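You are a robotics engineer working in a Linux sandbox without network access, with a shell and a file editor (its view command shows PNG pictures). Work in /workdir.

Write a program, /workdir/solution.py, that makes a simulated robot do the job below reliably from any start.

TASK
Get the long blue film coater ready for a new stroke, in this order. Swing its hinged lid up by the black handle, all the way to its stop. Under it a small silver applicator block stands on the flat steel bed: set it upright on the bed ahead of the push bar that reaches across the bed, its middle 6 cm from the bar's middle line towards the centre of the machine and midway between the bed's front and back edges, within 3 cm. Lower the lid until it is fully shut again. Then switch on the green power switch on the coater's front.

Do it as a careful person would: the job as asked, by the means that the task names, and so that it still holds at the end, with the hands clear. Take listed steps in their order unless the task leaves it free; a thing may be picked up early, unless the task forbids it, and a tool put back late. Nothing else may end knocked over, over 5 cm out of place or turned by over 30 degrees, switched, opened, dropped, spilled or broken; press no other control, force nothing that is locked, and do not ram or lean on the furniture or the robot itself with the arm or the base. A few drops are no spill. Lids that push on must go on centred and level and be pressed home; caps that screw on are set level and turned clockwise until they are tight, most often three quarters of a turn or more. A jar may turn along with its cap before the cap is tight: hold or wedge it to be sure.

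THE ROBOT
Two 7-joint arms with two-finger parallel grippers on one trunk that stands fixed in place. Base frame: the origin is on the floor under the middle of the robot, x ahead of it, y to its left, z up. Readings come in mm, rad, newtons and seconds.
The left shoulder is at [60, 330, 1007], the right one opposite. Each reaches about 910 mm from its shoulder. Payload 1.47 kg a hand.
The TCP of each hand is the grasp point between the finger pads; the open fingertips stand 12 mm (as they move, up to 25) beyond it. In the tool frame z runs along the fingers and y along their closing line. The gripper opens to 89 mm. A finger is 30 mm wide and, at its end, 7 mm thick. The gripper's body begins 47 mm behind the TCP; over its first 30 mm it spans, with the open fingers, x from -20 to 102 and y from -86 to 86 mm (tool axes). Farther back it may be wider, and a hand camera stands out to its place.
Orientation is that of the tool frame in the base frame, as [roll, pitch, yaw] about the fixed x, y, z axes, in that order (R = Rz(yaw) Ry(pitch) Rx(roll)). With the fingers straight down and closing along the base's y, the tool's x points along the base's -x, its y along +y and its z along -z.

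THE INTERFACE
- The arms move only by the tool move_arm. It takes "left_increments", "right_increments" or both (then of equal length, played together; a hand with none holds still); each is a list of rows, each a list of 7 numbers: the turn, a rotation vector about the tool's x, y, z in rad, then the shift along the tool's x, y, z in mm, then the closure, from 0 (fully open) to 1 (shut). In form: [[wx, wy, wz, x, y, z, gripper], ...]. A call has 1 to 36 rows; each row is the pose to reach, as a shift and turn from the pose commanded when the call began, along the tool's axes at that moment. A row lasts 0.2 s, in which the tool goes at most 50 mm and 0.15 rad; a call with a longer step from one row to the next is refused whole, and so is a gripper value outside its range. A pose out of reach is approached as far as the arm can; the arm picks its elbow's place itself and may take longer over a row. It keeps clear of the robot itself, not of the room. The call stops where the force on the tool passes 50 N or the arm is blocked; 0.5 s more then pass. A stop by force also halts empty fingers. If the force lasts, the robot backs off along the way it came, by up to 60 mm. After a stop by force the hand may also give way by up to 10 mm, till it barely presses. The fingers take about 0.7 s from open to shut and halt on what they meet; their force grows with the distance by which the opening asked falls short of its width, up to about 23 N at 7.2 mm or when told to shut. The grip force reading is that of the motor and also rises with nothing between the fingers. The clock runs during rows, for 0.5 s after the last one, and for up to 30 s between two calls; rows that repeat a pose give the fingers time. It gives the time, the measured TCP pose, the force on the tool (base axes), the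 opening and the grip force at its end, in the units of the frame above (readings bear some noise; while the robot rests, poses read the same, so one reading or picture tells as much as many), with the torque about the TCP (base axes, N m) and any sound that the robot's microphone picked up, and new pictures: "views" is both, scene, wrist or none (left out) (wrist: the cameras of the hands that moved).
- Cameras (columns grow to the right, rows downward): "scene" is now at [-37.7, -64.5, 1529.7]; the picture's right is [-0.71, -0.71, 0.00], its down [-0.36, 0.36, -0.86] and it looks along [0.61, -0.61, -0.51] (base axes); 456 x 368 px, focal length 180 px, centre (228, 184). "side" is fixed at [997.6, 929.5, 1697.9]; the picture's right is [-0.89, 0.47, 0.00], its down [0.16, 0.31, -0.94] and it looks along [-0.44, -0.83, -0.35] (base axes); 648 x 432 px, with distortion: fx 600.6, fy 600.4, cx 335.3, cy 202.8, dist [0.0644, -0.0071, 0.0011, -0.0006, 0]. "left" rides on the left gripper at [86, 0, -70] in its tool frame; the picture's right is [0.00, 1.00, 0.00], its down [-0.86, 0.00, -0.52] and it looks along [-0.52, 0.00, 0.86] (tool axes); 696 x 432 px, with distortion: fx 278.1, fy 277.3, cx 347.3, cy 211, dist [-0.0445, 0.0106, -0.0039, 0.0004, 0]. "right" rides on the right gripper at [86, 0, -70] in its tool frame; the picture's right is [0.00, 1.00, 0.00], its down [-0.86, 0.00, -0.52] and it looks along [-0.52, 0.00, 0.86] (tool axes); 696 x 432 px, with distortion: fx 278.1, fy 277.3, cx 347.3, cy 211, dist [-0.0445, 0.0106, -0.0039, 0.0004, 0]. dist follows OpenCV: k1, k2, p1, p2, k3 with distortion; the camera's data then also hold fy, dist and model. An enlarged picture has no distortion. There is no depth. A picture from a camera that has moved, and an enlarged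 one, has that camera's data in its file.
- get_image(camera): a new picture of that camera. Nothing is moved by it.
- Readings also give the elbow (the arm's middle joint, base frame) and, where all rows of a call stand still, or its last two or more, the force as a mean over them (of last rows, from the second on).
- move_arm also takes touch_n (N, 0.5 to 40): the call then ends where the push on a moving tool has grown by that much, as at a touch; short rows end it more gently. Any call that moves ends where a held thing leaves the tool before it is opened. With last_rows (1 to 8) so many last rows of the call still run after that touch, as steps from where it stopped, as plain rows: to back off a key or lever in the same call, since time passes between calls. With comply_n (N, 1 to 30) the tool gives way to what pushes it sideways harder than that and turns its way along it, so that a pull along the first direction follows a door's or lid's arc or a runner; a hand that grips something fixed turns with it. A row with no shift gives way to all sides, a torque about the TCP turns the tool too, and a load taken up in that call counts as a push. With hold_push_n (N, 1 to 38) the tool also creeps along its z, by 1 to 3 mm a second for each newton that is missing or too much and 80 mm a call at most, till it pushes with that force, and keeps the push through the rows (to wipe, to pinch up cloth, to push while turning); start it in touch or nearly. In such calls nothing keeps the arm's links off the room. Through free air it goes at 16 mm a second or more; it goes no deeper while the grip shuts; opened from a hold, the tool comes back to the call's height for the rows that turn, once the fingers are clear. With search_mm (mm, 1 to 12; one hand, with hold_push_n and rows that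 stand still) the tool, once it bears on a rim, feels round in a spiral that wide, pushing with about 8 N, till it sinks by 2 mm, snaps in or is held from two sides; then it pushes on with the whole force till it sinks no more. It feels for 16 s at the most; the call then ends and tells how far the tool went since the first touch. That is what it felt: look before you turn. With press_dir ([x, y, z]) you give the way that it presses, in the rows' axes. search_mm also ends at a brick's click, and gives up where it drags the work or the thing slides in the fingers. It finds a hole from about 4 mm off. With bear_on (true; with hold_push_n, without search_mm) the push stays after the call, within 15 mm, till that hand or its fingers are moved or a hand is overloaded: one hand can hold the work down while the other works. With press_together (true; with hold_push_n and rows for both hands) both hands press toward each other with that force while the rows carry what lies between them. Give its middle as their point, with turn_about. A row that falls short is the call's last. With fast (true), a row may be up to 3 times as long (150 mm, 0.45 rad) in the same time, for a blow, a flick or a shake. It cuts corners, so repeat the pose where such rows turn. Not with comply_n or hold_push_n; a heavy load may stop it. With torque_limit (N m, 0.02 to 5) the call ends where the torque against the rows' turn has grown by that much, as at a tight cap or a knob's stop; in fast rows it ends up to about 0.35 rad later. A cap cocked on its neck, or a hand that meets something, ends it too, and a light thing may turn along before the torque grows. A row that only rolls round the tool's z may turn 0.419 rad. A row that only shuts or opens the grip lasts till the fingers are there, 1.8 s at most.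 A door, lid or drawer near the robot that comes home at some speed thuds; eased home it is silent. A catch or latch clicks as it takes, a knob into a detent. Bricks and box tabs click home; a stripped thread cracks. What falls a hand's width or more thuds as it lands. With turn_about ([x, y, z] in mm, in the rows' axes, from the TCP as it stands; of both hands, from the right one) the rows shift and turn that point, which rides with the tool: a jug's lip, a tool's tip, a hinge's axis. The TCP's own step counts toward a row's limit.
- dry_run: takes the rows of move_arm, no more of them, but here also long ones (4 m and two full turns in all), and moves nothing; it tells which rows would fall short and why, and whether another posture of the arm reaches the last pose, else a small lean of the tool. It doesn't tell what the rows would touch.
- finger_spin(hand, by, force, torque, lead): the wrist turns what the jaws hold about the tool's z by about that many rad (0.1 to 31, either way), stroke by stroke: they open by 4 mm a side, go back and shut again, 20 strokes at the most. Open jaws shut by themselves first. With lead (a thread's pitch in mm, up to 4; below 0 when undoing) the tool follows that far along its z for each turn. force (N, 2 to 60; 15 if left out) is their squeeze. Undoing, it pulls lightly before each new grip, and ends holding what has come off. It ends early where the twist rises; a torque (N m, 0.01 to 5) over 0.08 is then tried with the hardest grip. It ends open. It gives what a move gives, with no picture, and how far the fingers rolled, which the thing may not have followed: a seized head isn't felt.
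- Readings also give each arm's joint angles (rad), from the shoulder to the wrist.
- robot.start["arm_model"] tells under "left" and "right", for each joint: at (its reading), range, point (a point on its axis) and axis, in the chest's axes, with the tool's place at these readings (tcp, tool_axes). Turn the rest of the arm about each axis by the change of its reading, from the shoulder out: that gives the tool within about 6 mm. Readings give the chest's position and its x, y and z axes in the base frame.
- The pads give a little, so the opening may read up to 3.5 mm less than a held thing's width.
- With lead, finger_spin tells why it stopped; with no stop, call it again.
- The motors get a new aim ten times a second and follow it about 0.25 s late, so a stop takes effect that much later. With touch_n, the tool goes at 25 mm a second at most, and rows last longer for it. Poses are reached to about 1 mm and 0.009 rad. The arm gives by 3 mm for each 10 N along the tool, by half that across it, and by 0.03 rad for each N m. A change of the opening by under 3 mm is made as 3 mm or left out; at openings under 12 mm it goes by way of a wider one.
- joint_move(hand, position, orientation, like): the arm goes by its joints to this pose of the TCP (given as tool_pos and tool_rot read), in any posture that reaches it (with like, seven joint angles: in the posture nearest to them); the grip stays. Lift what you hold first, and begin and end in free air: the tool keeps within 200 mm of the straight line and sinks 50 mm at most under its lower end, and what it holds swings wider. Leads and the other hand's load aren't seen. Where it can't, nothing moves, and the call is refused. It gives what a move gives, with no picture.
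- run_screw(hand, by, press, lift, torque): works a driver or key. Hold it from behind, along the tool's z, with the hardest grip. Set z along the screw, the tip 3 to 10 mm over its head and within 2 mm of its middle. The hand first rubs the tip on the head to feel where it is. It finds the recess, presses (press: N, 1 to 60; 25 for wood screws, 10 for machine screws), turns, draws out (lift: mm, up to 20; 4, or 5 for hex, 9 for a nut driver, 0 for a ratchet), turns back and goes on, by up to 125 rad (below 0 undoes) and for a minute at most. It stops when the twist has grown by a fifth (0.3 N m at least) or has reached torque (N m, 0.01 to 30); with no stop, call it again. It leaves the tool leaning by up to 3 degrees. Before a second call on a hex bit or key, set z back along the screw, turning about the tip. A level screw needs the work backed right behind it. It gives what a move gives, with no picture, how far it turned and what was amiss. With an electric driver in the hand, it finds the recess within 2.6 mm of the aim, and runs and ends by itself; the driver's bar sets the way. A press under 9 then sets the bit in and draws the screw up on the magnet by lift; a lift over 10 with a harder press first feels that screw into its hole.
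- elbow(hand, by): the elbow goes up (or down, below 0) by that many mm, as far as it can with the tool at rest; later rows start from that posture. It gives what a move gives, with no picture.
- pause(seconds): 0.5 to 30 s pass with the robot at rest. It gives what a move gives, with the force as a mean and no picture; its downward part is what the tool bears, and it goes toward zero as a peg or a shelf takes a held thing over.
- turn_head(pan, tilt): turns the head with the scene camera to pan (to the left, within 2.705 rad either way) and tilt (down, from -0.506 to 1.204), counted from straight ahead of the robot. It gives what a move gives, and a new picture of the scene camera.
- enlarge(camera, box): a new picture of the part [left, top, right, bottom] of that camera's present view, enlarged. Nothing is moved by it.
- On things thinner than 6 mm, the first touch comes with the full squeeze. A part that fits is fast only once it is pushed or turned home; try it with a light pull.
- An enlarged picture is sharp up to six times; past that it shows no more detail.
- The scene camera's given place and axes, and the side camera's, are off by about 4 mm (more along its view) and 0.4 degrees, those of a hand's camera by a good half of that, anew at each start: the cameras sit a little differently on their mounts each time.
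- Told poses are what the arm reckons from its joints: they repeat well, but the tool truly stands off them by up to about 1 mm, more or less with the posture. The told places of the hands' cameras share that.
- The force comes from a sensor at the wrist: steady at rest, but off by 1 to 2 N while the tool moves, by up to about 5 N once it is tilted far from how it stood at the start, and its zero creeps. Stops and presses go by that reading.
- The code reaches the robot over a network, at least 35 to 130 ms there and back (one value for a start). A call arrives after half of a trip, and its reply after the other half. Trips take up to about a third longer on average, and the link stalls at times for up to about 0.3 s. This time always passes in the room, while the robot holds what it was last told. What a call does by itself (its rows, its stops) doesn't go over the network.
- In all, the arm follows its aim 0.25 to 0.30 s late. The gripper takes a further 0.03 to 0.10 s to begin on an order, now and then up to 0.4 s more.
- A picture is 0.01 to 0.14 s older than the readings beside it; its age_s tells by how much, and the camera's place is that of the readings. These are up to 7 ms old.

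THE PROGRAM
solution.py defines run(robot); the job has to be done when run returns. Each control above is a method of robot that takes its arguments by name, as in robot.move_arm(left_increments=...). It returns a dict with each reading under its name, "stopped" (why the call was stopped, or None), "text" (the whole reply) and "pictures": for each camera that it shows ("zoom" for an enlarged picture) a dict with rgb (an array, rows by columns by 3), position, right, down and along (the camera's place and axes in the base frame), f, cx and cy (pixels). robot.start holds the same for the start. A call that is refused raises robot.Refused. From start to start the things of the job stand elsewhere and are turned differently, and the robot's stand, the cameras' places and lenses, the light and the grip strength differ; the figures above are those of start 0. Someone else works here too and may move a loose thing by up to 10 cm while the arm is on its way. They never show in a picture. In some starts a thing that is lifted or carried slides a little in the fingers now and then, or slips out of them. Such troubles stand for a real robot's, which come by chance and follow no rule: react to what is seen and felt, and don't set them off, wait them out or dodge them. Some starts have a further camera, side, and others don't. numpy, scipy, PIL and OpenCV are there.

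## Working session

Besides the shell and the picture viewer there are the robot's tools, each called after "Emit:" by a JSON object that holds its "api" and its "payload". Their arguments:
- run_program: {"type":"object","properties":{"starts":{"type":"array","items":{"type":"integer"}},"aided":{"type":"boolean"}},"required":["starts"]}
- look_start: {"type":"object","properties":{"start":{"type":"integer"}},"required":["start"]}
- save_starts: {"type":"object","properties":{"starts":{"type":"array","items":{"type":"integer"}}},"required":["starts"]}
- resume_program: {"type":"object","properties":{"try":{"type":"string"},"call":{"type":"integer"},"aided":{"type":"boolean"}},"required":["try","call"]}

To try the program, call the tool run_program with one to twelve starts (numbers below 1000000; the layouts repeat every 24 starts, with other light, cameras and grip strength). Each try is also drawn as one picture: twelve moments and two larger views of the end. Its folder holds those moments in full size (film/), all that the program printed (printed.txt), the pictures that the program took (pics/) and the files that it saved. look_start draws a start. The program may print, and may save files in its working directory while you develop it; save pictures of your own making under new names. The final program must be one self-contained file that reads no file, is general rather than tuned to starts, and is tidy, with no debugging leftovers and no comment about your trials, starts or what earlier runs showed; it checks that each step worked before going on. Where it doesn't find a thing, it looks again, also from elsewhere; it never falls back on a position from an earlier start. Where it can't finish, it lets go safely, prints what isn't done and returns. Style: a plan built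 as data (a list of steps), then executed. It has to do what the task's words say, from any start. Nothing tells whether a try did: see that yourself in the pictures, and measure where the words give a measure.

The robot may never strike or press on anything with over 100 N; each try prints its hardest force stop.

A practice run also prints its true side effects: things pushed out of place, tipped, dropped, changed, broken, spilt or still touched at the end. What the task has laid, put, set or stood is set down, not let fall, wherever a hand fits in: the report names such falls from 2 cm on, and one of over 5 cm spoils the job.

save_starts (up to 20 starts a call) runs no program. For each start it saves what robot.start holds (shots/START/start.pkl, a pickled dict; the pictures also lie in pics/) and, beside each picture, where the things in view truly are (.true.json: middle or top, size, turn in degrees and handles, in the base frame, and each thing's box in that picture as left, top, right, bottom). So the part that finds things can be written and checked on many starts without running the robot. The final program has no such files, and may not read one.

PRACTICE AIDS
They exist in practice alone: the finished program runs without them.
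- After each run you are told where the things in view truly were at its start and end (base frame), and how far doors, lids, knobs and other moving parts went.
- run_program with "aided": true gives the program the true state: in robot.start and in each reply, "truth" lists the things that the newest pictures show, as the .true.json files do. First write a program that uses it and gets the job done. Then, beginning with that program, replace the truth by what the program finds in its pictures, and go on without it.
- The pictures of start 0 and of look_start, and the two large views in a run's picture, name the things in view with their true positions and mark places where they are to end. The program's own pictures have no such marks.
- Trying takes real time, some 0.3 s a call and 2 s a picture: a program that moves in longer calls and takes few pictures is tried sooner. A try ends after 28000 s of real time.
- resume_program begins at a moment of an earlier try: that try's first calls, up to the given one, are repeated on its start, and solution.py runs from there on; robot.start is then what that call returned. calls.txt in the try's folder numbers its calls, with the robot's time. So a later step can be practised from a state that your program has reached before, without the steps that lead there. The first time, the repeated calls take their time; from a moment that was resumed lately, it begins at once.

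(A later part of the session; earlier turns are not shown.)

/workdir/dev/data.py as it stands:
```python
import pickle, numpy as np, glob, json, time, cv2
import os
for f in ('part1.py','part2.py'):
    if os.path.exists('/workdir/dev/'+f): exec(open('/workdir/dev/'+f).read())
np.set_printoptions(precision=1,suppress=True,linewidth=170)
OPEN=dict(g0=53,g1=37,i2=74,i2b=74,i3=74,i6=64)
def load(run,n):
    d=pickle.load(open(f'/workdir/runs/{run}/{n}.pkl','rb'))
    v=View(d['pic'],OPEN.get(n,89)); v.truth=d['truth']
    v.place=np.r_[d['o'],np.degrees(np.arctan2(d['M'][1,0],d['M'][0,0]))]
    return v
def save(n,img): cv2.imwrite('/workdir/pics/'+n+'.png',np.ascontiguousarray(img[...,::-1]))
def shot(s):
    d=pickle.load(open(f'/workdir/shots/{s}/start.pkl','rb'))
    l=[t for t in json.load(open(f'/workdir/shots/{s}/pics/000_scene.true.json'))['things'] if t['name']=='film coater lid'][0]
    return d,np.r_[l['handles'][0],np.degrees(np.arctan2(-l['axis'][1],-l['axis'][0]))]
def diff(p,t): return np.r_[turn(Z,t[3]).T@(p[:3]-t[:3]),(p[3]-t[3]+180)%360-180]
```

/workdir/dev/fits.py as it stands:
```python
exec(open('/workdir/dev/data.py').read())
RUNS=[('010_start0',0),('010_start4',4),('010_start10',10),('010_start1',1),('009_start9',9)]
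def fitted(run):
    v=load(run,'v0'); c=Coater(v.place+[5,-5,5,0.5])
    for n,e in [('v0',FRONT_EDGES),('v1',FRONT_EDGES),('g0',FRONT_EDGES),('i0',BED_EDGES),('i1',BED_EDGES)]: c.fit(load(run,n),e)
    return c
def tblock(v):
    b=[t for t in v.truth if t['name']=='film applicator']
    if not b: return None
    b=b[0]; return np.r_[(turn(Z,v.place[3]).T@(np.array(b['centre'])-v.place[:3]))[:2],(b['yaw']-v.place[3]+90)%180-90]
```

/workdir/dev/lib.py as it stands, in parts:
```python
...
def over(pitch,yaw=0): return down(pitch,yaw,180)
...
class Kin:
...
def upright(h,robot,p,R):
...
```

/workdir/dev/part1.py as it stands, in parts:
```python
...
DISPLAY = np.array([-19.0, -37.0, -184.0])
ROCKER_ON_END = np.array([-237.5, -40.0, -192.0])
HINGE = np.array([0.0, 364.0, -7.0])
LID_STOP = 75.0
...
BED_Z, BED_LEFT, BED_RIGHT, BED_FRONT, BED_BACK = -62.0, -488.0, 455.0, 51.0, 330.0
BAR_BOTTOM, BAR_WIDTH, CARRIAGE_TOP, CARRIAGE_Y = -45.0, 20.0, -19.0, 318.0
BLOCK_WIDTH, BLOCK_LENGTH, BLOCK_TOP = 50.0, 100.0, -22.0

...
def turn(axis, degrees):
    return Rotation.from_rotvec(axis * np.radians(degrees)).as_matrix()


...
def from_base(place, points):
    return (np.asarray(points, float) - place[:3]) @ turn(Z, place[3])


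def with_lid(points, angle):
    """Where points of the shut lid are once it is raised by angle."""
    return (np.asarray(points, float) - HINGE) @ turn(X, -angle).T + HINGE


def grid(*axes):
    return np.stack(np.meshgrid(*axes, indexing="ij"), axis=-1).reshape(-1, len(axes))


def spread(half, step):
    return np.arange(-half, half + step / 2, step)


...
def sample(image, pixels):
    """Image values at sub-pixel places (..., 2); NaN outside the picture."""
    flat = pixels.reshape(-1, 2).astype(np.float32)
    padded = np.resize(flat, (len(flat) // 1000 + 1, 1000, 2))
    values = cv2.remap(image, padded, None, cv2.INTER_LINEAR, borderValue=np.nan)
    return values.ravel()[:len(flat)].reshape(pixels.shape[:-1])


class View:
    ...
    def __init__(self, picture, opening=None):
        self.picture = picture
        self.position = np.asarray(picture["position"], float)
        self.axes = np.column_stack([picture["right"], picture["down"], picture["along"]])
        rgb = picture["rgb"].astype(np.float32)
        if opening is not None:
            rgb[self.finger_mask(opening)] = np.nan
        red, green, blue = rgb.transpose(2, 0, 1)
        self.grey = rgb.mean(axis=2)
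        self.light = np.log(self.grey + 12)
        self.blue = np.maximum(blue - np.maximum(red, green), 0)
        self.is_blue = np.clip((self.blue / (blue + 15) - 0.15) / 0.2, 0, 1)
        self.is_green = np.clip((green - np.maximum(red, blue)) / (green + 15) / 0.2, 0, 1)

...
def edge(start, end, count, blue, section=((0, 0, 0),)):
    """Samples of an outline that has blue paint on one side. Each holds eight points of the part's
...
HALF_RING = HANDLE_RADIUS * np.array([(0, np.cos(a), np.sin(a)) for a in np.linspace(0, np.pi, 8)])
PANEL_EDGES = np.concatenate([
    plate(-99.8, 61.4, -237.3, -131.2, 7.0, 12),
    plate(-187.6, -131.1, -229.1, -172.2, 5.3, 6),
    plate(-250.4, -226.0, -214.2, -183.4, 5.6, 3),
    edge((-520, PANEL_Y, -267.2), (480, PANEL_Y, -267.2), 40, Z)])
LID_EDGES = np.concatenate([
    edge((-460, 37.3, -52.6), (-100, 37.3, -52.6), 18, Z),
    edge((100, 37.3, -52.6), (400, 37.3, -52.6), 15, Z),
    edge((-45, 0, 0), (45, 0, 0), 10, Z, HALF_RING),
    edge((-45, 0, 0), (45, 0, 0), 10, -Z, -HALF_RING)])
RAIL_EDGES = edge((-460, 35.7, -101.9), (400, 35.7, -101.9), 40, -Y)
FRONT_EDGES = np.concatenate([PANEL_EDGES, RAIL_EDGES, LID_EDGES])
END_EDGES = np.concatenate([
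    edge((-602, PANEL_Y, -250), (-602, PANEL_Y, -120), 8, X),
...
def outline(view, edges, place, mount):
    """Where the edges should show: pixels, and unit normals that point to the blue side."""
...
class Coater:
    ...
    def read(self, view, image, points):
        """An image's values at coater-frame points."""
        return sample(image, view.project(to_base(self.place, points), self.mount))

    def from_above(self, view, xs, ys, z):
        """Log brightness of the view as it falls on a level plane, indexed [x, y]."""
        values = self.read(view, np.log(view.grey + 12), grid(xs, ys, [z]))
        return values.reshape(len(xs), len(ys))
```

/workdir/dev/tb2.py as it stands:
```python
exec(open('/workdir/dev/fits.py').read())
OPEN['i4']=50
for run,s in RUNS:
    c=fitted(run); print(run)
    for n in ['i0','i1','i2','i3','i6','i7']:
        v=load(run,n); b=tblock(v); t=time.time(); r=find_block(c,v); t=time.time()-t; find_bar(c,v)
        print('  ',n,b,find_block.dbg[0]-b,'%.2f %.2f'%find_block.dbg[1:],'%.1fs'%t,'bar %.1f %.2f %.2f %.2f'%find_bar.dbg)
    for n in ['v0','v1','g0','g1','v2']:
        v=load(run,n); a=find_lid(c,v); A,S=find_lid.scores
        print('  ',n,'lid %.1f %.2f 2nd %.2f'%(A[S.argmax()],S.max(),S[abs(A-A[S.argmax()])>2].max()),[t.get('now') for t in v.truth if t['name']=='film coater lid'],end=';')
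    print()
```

View /workdir/pics/m.png

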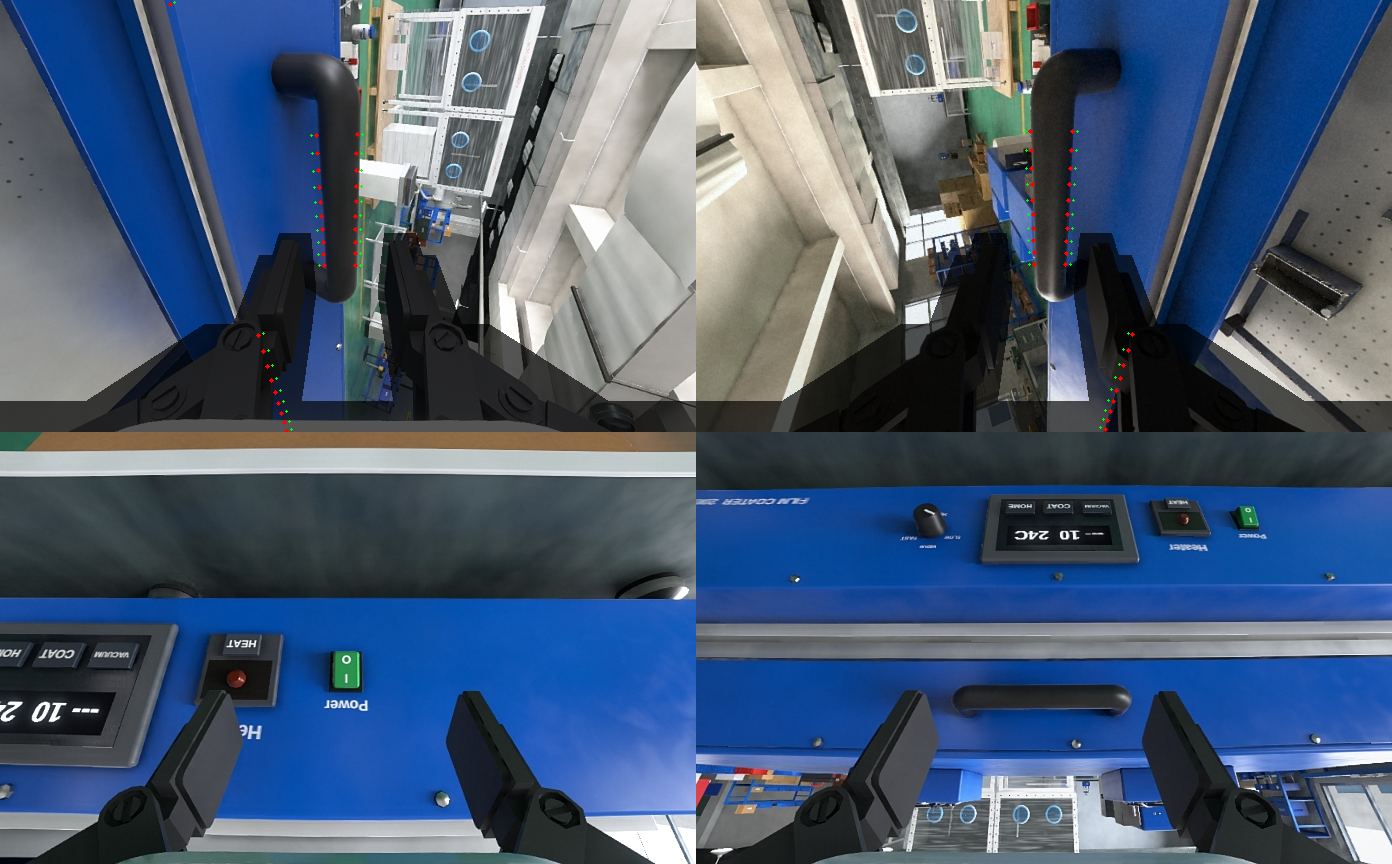

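```bash
cd /workdir && python - <<'EOF'
s=open('/workdir/dev/part1.py').read()
s=s.replace('-45.0, 20.0, -19.0, 318.0','-45.0, 20.0, -19.0, 305.0')
s=s.replace('''        self.is_green =''','''        self.is_black = (1 - self.is_blue) * np.clip((110 - self.grey) / 50, 0, 1)
        self.is_green =''')
s=s.replace('''LID_EDGES = np.concatenate([
    edge((-460, 37.3, -52.6), (-100, 37.3, -52.6), 18, Z),
    edge((100, 37.3, -52.6), (400, 37.3, -52.6), 15, Z),
    edge((-45, 0, 0), (45, 0, 0), 10, Z, HALF_RING),
    edge((-45, 0, 0), (45, 0, 0), 10, -Z, -HALF_RING)])
RAIL_EDGES = edge((-460, 35.7, -101.9), (400, 35.7, -101.9), 40, -Y)
FRONT_EDGES = np.concatenate([PANEL_EDGES, RAIL_EDGES, LID_EDGES])
''','''HANDLE_EDGES = np.concatenate([
    edge((-45, 0, 0), (45, 0, 0), 10, Z, HALF_RING),
    edge((-45, 0, 0), (45, 0, 0), 10, -Z, -HALF_RING)])
SEAM_EDGES = np.concatenate([
    edge((-460, 37.3, -52.6), (-100, 37.3, -52.6), 18, Z),
    edge((100, 37.3, -52.6), (400, 37.3, -52.6), 15, Z),
    edge((-460, 35.7, -101.9), (400, 35.7, -101.9), 40, -Y)])
FRONT_EDGES = np.concatenate([PANEL_EDGES, SEAM_EDGES, HANDLE_EDGES])
''')
i=s.index('\n    def from_above'); s=s[:i]
open('/workdir/dev/part1.py','w').write(s)
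EOF
cat > dev/part2.py <<'EOF'


# ---------------------------------------------------------------- finding its parts

def find_lid(coater, view):
    """The lid's angle, from its black handle against the blue paint; None if that does not show."""
    angles = np.arange(-3, LID_STOP + 6, 0.1)
    scores = []
    for angle in angles:
        points, directions = with_lid(HANDLE_EDGES[:, :8], angle), HANDLE_EDGES[:, 8:] @ turn(X, -angle).T
        pixels, normal = outline(view, np.concatenate([points, directions], axis=1), coater.place, coater.mount)
        gap = 0.15 * np.linalg.norm(pixels[:10] - pixels[10:], axis=1).mean()
        inside, outside = pixels - gap * normal, pixels + gap * normal
        black = sample(view.is_black, inside) - sample(view.is_black, outside)
        blue = sample(view.is_blue, outside) - sample(view.is_blue, inside)
        scores.append(np.nan_to_num(black + 0.5 * blue).mean() / 1.5)
    scores = np.convolve(scores, np.hanning(11) / 5, "same")
    find_lid.scores = angles, scores
    return angles[scores.argmax()] if scores.max() > 0.45 else None


def rim_probes(count, gap):
    """Pairs of points round the applicator: one on its bright rim, one in the shade inside it."""
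    x, y = BLOCK_WIDTH / 2 - BLOCK_WALL, BLOCK_LENGTH / 2 - BLOCK_WALL
    side = [[(x + gap, at), (x - gap, at)] for at in np.linspace(-38, 38, 3 * count)]
    end = [[(sign * at, y + gap), (sign * at, y - gap)] for at in np.linspace(8, 15, count) for sign in (1, -1)]
    return np.concatenate([side, end, -np.array(side), -np.array(end)])


def search_block(coater, view):
    """The (x, y, yaw) on the bed that looks most like the applicator's rim, to a few mm."""
    cell, margin = 2.0, 28
    xs, ys = np.arange(BED_LEFT - 30, BED_RIGHT + 30, cell), np.arange(BED_FRONT - 40, BED_BACK + 40, cell)
    light = coater.read(view, view.light, grid(xs, ys, [BLOCK_TOP])).reshape(len(xs), len(ys))

    def shifted(offset):
        i, j = np.rint(offset / cell).astype(int) + margin
        return light[i:i + len(xs) - 2 * margin, j:j + len(ys) - 2 * margin]

    candidates = []
    for yaw in np.arange(-90, 90, 5.0):
        probes = rim_probes(2, 2.7) @ turn(Z, yaw)[:2, :2].T
        votes = sum(np.nan_to_num(np.clip(shifted(rim) - shifted(shade), -0.4, 0.4)) for rim, shade in probes)
        i, j = np.unravel_index(votes.argmax(), votes.shape)
        candidates.append((votes[i, j], xs[i + margin], ys[j + margin], yaw))
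    return np.array(max(candidates)[1:])


def find_block(coater, view):
    """The applicator's (x, y, yaw) where it stands upright on the bed; None if it does not show."""
    def steps(poses, gap):
        probes = np.pad(rim_probes(4, gap).reshape(-1, 2), ((0, 0), (0, 1)))
        turns = Rotation.from_euler("z", poses[:, 2:], degrees=True).as_matrix()
        points = probes @ turns.transpose(0, 2, 1) + (poses * (1, 1, 0) + BLOCK_TOP * Z)[:, None]
        light = coater.read(view, view.light, points)
        return light[:, 0::2] - light[:, 1::2]

    poses = search_block(coater, view) + grid(spread(5, 0.5), spread(5, 0.5), spread(6, 1))
    pose = poses[sum(np.nan_to_num(np.tanh(steps(poses, gap))).sum(axis=1) for gap in (1.5, 3)).argmax()]
    found = steps(pose[None], 2.7)
    in_sight = np.isfinite(found)
    find_block.dbg = pose, np.mean(found[in_sight] > 0.1), in_sight.mean()
    return pose if in_sight.mean() > 0.65 and np.mean(found[in_sight] > 0.1) > 0.8 else None


def find_bar(coater, view):
    """The X of the push bar's middle line, from the lower edge of its shaded side, which faces the
    camera, and from the black carriage at its far end; None if it does not show."""
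    xs = np.arange(BED_LEFT + 30, BED_RIGHT - 30, 0.5)
    toward = np.sign(from_base(coater.place, view.position)[0] - xs)

    def light(offset, ys, z):
        points = np.stack(np.broadcast_arrays((xs + toward * offset)[:, None], ys, z), axis=-1)
        return coater.read(view, view.light, points)

    ys = np.arange(100, 290, 5.0)
    side = light(BAR_WIDTH / 2 + 2, ys, BAR_BOTTOM) - light(BAR_WIDTH / 2 - 2, ys, BAR_BOTTOM)
    ys = CARRIAGE_Y + spread(4, 2)
    carriage = (light(-25, ys, CARRIAGE_TOP) - light(0, ys, CARRIAGE_TOP)).mean(axis=1)
    scores = np.nan_to_num(np.tanh(2 * side)).mean(axis=1) * (carriage > 0.3)
    find_bar.dbg = xs[scores.argmax()], scores.max(), carriage[scores.argmax()], scores[abs(xs - xs[scores.argmax()]) > 8].max()
    return xs[scores.argmax()] if scores.max() > 0.25 else None


def find_rocker(coater, view):
    """The middle of the green rocker on the front panel; None if it does not show."""
    points = ROCKER + grid(spread(30, 1), [0], spread(30, 1))
    green = coater.read(view, view.is_green, points) > 0.5
    find_rocker.dbg = green.sum()
    return points[green].mean(axis=0) if 200 < green.sum() < 900 else None


def display_is_lit(coater, view):
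    """Whether white digits show on the dark display."""
    grey = coater.read(view, view.grey, DIGITS + grid(spread(50, 1), [0], spread(8, 1)))
    dark, bright = np.nan_to_num(np.nanpercentile(grey, [15, 95]))
    display_is_lit.dbg = dark, bright
    return bright > dark + 70
EOF
python - <<'EOF'
s=open('/workdir/dev/part1.py').read()
s=s.replace('BLOCK_WIDTH, BLOCK_LENGTH, BLOCK_TOP = 50.0, 100.0, -22.0','BLOCK_WIDTH, BLOCK_LENGTH, BLOCK_WALL, BLOCK_TOP = 50.0, 100.0, 6.0, -22.0')
s=s.replace('ROCKER_ON_END = np.array([-237.5, -40.0, -192.0])','DIGITS = np.array([-19.0, -32.0, -173.5])\nROCKER = np.array([-237.5, -39.0, -200.0])')
open('/workdir/dev/part1.py','w').write(s)
EOF
cat >> dev/tb2.py <<'EOF'
    for n in ['w0','w1']:
        v=load(run,n); print('  ',n,find_rocker(c,v),find_rocker.dbg,end=';')
    for n in ['v2','v3']:
        v=load(run,n); print('  ',n,display_is_lit(c,v),np.array(display_is_lit.dbg),end=';')
    print()
EOF
python dev/tb2.py
```

```text
010_start0
   i0 [-123.7  210.     0. ] [-0.3 -2.   0. ] 0.78 1.00 0.2s bar -363.0 0.95 0.80 0.11
   i1 [-123.7  210.     0. ] [-1.8 -2.5  0. ] 0.93 1.00 0.1s bar -362.5 0.77 0.84 0.07
   i2 [-123.7  210.     0. ] [-0.8 -2.   0. ] 1.00 1.00 0.1s bar -273.0 0.11 0.36 0.08
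   i3 [-123.7  210.     0. ] [-0.8  5.  -1. ] 1.00 0.80 0.1s bar -458.0 0.00 nan 0.00
   i6 [-303.3  193.     0. ] [-1.7 -3.   0. ] 1.00 1.00 0.1s bar -361.5 0.51 0.84 0.01
   i7 [-303.3  193.     0. ] [-0.7 -3.   1. ] 1.00 0.80 0.1s bar -362.5 0.78 0.84 0.41
   v0 lid 0.1 0.98 2nd 0.02 [-0.0];   v1 lid 0.0 0.98 2nd 0.09 [-0.0];   g0 lid 0.1 0.93 2nd 0.21 [-0.0];   g1 lid 75.6 0.79 2nd 0.30 [75.0];   v2 lid 0.2 0.97 2nd 0.10 [-0.0];
   w0 [-238.6  -39.  -197.4] 572;   w1 [-238.3  -39.  -196.8] 585;   v2 False [22.1 33.3];   v3 True [ 19.6 240.7];
010_start4
   i0 [-199.4  260.2    0. ] [-3.1 -3.7  0. ] 0.95 1.00 0.2s bar -364.5 0.95 0.75 0.28
   i1 [-199.4  260.2    0. ] [-3.6 -3.2  0. ] 0.93 1.00 0.2s bar -364.5 0.78 0.79 0.07
   i2 [-199.4  260.2    0. ] [-3.1 -2.7  0. ] 1.00 1.00 0.2s bar -365.0 0.54 1.40 0.29
   i3 [-199.4  260.2    0. ] [-3.1 -0.7 -1. ] 1.00 0.75 0.2s bar -164.5 0.28 0.38 0.00
   i6 [-302.6  190.9    0. ] [-3.4 -2.4  0. ] 1.00 1.00 0.2s bar -363.5 0.53 0.85 0.01
   i7 [-302.6  190.9    0. ] [-2.9  4.1  2. ] 0.97 0.82 0.2s bar -364.0 0.78 0.81 0.40
   v0 lid 0.1 1.00 2nd 0.07 [-0.0];   v1 lid 0.1 0.99 2nd 0.08 [-0.0];   g0 lid 0.0 0.97 2nd 0.12 [-0.0];   g1 lid 75.2 0.84 2nd 0.34 [75.0];   v2 lid 0.0 0.99 2nd 0.09 [-0.0];
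   w0 [-240.2  -39.  -197.6] 596;   w1 [-239.8  -39.  -197.1] 601;   v2 False [19.8 28.8];   v3 True [ 30.5 252.5];
010_start10
   i0 [-124.5  212.1    0. ] [ 0.5 -2.1 -1. ] 1.00 1.00 0.2s bar -363.5 0.96 0.77 0.08
   i1 [-124.5  212.1    0. ] [-1.  -2.6  1. ] 0.95 1.00 0.2s bar -362.5 0.79 0.83 0.05
   i2 [-124.5  212.1    0. ] [ 1.  -0.1  0. ] 1.00 1.00 0.2s bar -271.5 0.07 0.30 0.00
   i3 [-124.5  212.1    0. ] [0.5 6.9 0. ] 1.00 0.80 0.2s bar -458.0 0.00 nan 0.00
   i6 [-301.2  190.9    0. ] [-0.8 -0.9  0. ] 1.00 1.00 0.2s bar -362.0 0.55 0.74 0.01
   i7 [-301.2  190.9    0. ] [-0.8  5.1  1. ] 1.00 0.80 0.2s bar -363.0 0.80 0.79 0.49
   v0 lid 0.1 0.97 2nd 0.08 [-0.0];   v1 lid 0.1 0.99 2nd 0.16 [-0.0];   g0 lid 0.1 0.90 2nd 0.22 [-0.0];   g1 lid 75.5 0.79 2nd 0.28 [75.0];   v2 lid 0.0 0.98 2nd 0.15 [-0.0];
   w0 [-238.6  -39.  -198.2] 594;   w1 [-238.3  -39.  -197.6] 627;   v2 False [17.7 24.8];   v3 True [ 15.2 249.1];
010_start1
   i0 [-178.9  194.5    0. ] [-0.6 -2.   0. ] 0.97 1.00 0.2s bar -363.5 0.96 0.67 0.09
   i1 [-178.9  194.5    0. ] [-1.1 -1.5  0. ] 0.95 1.00 0.2s bar -363.5 0.79 0.78 0.05
   i2 [-234.8  186.7   -3. ] [-70.7 108.3 -85. ] 0.70 1.00 0.2s bar -295.5 0.09 0.57 0.08
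   i3 [-262.3  184.6   -4. ] [ 0.3 -1.1  0. ] 0.86 0.72 0.2s bar -351.5 0.02 0.66 0.00
   i6 [-327.4  198.7    0. ] [-0.6 -1.2  1. ] 1.00 0.90 0.2s bar -351.0 0.47 0.78 0.22
   i7 [-327.4  198.7    0. ] [-1.1 -1.2  0. ] 0.95 0.93 0.2s bar -349.0 0.36 0.45 0.12
   v0 lid 0.2 0.98 2nd 0.08 [-0.0];   v1 lid 0.1 0.99 2nd 0.08 [-0.0];   g0 lid 0.1 0.91 2nd 0.22 [-0.0];   g1 lid 75.3 0.77 2nd 0.31 [75.0];   v2 lid 0.1 0.99 2nd 0.07 [-0.0];
   w0 [-237.9  -39.  -196.9] 606;   w1 [-237.6  -39.  -196.6] 611;   v2 False [23.1 34.6];   v3 True [ 23.9 249.7];
009_start9
   i0 [-188.8  232.6    0. ] [-1.7 -2.6  0. ] 0.97 1.00 0.2s bar -364.0 0.94 0.80 0.06
   i1 [-188.8  232.6    0. ] [-1.2 -2.6  1. ] 0.97 1.00 0.2s bar -363.5 0.78 0.81 0.04
   i2 [-188.8  232.6    0. ] [ 0.8 -0.6  0. ] 0.93 1.00 0.2s bar -363.0 0.52 1.35 0.10
   i3 [-188.8  232.6    0. ] [-0.2  1.4  1. ] 0.93 0.75 0.2s bar -275.5 0.05 0.37 0.00
   i6 [-299.8  190.9    0. ] [-0.7 -1.4  0. ] 0.95 1.00 0.2s bar -362.0 0.47 1.05 0.03
   i7 [-299.8  190.9    0. ] [-0.7 -1.9  1. ] 1.00 0.85 0.2s bar -363.0 0.79 0.79 0.16
   v0 lid 0.3 0.99 2nd 0.29 [-0.0];   v1 lid 0.1 0.98 2nd 0.13 [-0.0];   g0 lid 0.0 0.99 2nd 0.12 [-0.0];   g1 lid 75.3 0.88 2nd 0.30 [75.0];   v2 lid 0.1 0.98 2nd 0.14 [-0.0];
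   w0 [-237.6  -39.  -197.2] 578;   w1 [-237.6  -39.  -196.8] 586;   v2 False [20.8 29.6];   v3 True [ 17.8 202.6];
```

```bash
cd /workdir && cat > dev/tr.py <<'EOF'
exec(open('/workdir/dev/data.py').read())
exec(open('/workdir/dev/lib.py').read())
class R_: pass
for s in range(24):
    d,pl=shot(s); r=R_(); r.start=d; hand='right' if pl[1]<0 else 'left'; k=Kin(r,hand)
    print(s,hand,from_base(pl,k.pt[1]).round(),end=' | ')
    if from_base(pl,k.pt[1])[0]>200: far=s
print()
d,pl=shot(far); r=R_(); r.start=d; k=Kin(r,'right')
print(k.rng, k.pt, k.tcp)
class Hh: pass
h=Hh(); h.hand='right'; h.o=pl[:3]; h.M=turn(Z,pl[3])
for pitch in (58,50,42):
    print('pitch',pitch)
    for y in (280,260,240,220,190,150,110):
        print(y,' '.join('%4d'%x if (upright(h,r,[x,y,-27],over(pitch)) is not None and upright(h,r,[x,y,-12],over(pitch)) is not None) else '   .' for x in range(-340,-180,20)))
EOF
python dev/tr.py
```

```text
0 right [ 223. -338.  -85.] | 1 right [ 173. -339.  -85.] | 2 right [ 223. -338.  -85.] | 3 right [ 173. -339.  -85.] | 4 left [-158. -338.  -85.] | 5 right [ 173. -339.  -85.] | 6 right [ 173. -339.  -85.] | 7 right [ 173. -339.  -85.] | 8 right [ 173. -338.  -85.] | 9 left [-259. -338.  -85.] | 10 right [ 123. -338.  -85.] | 11 right [ 173. -339.  -85.] | 12 right [ 173. -339.  -85.] | 13 right [ 173. -339.  -85.] | 14 right [ 173. -339.  -85.] | 15 right [ 173. -339.  -85.] | 16 right [ 173. -339.  -85.] | 17 right [ 123. -338.  -85.] | 18 right [ 173. -339.  -85.] | 19 right [ 173. -339.  -85.] | 20 right [ 223. -338.  -85.] | 21 right [ 173. -339.  -85.] | 22 right [ 173. -339.  -85.] | 23 right [ 223. -338.  -85.] | 
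[[-3.05  3.05]
 [-2.02  2.06]
 [-3.05  3.05]
 [-0.05  3.16]
 [-3.05  3.05]
 [-1.66  3.11]
 [-3.05  3.05]] [[  59.9 -329.8 1006.9]
 [  59.9 -329.8 1006.9]
 [ -22.4 -507.1 1225.1]
 [  15.5 -487.3 1255.5]
 [ 262.2 -369.9 1476.2]
 [ 262.2 -369.9 1476.2]
 [ 326.9 -330.2 1379.2]] [ 326.9 -330.1 1229.4]
pitch 58
280    .    .    .    .    .    . -220 -200
260    .    .    .    .    . -240 -220 -200
240    .    .    .    . -260 -240 -220 -200
220    .    .    . -280 -260 -240 -220 -200
190    .    . -300 -280 -260 -240 -220 -200
150 -340 -320 -300 -280 -260 -240 -220 -200
110 -340 -320 -300 -280 -260 -240 -220 -200
pitch 50
280    .    .    .    . -260 -240 -220 -200
260    .    .    . -280 -260 -240 -220 -200
240    .    . -300 -280 -260 -240 -220 -200
220    . -320 -300 -280 -260 -240 -220 -200
190 -340 -320 -300 -280 -260 -240 -220 -200
150 -340 -320 -300 -280 -260 -240 -220 -200
110 -340 -320 -300 -280 -260 -240 -220 -200
pitch 42
280    .    . -300 -280 -260 -240 -220 -200
260    .    . -300 -280 -260 -240 -220 -200
240    . -320 -300 -280 -260 -240 -220 -200
220 -340 -320 -300 -280 -260 -240 -220 -200
190 -340 -320 -300 -280 -260 -240 -220 -200
150 -340 -320 -300 -280 -260 -240 -220 -200
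110 -340 -320 -300 -280 -260 -240 -220 -200
```

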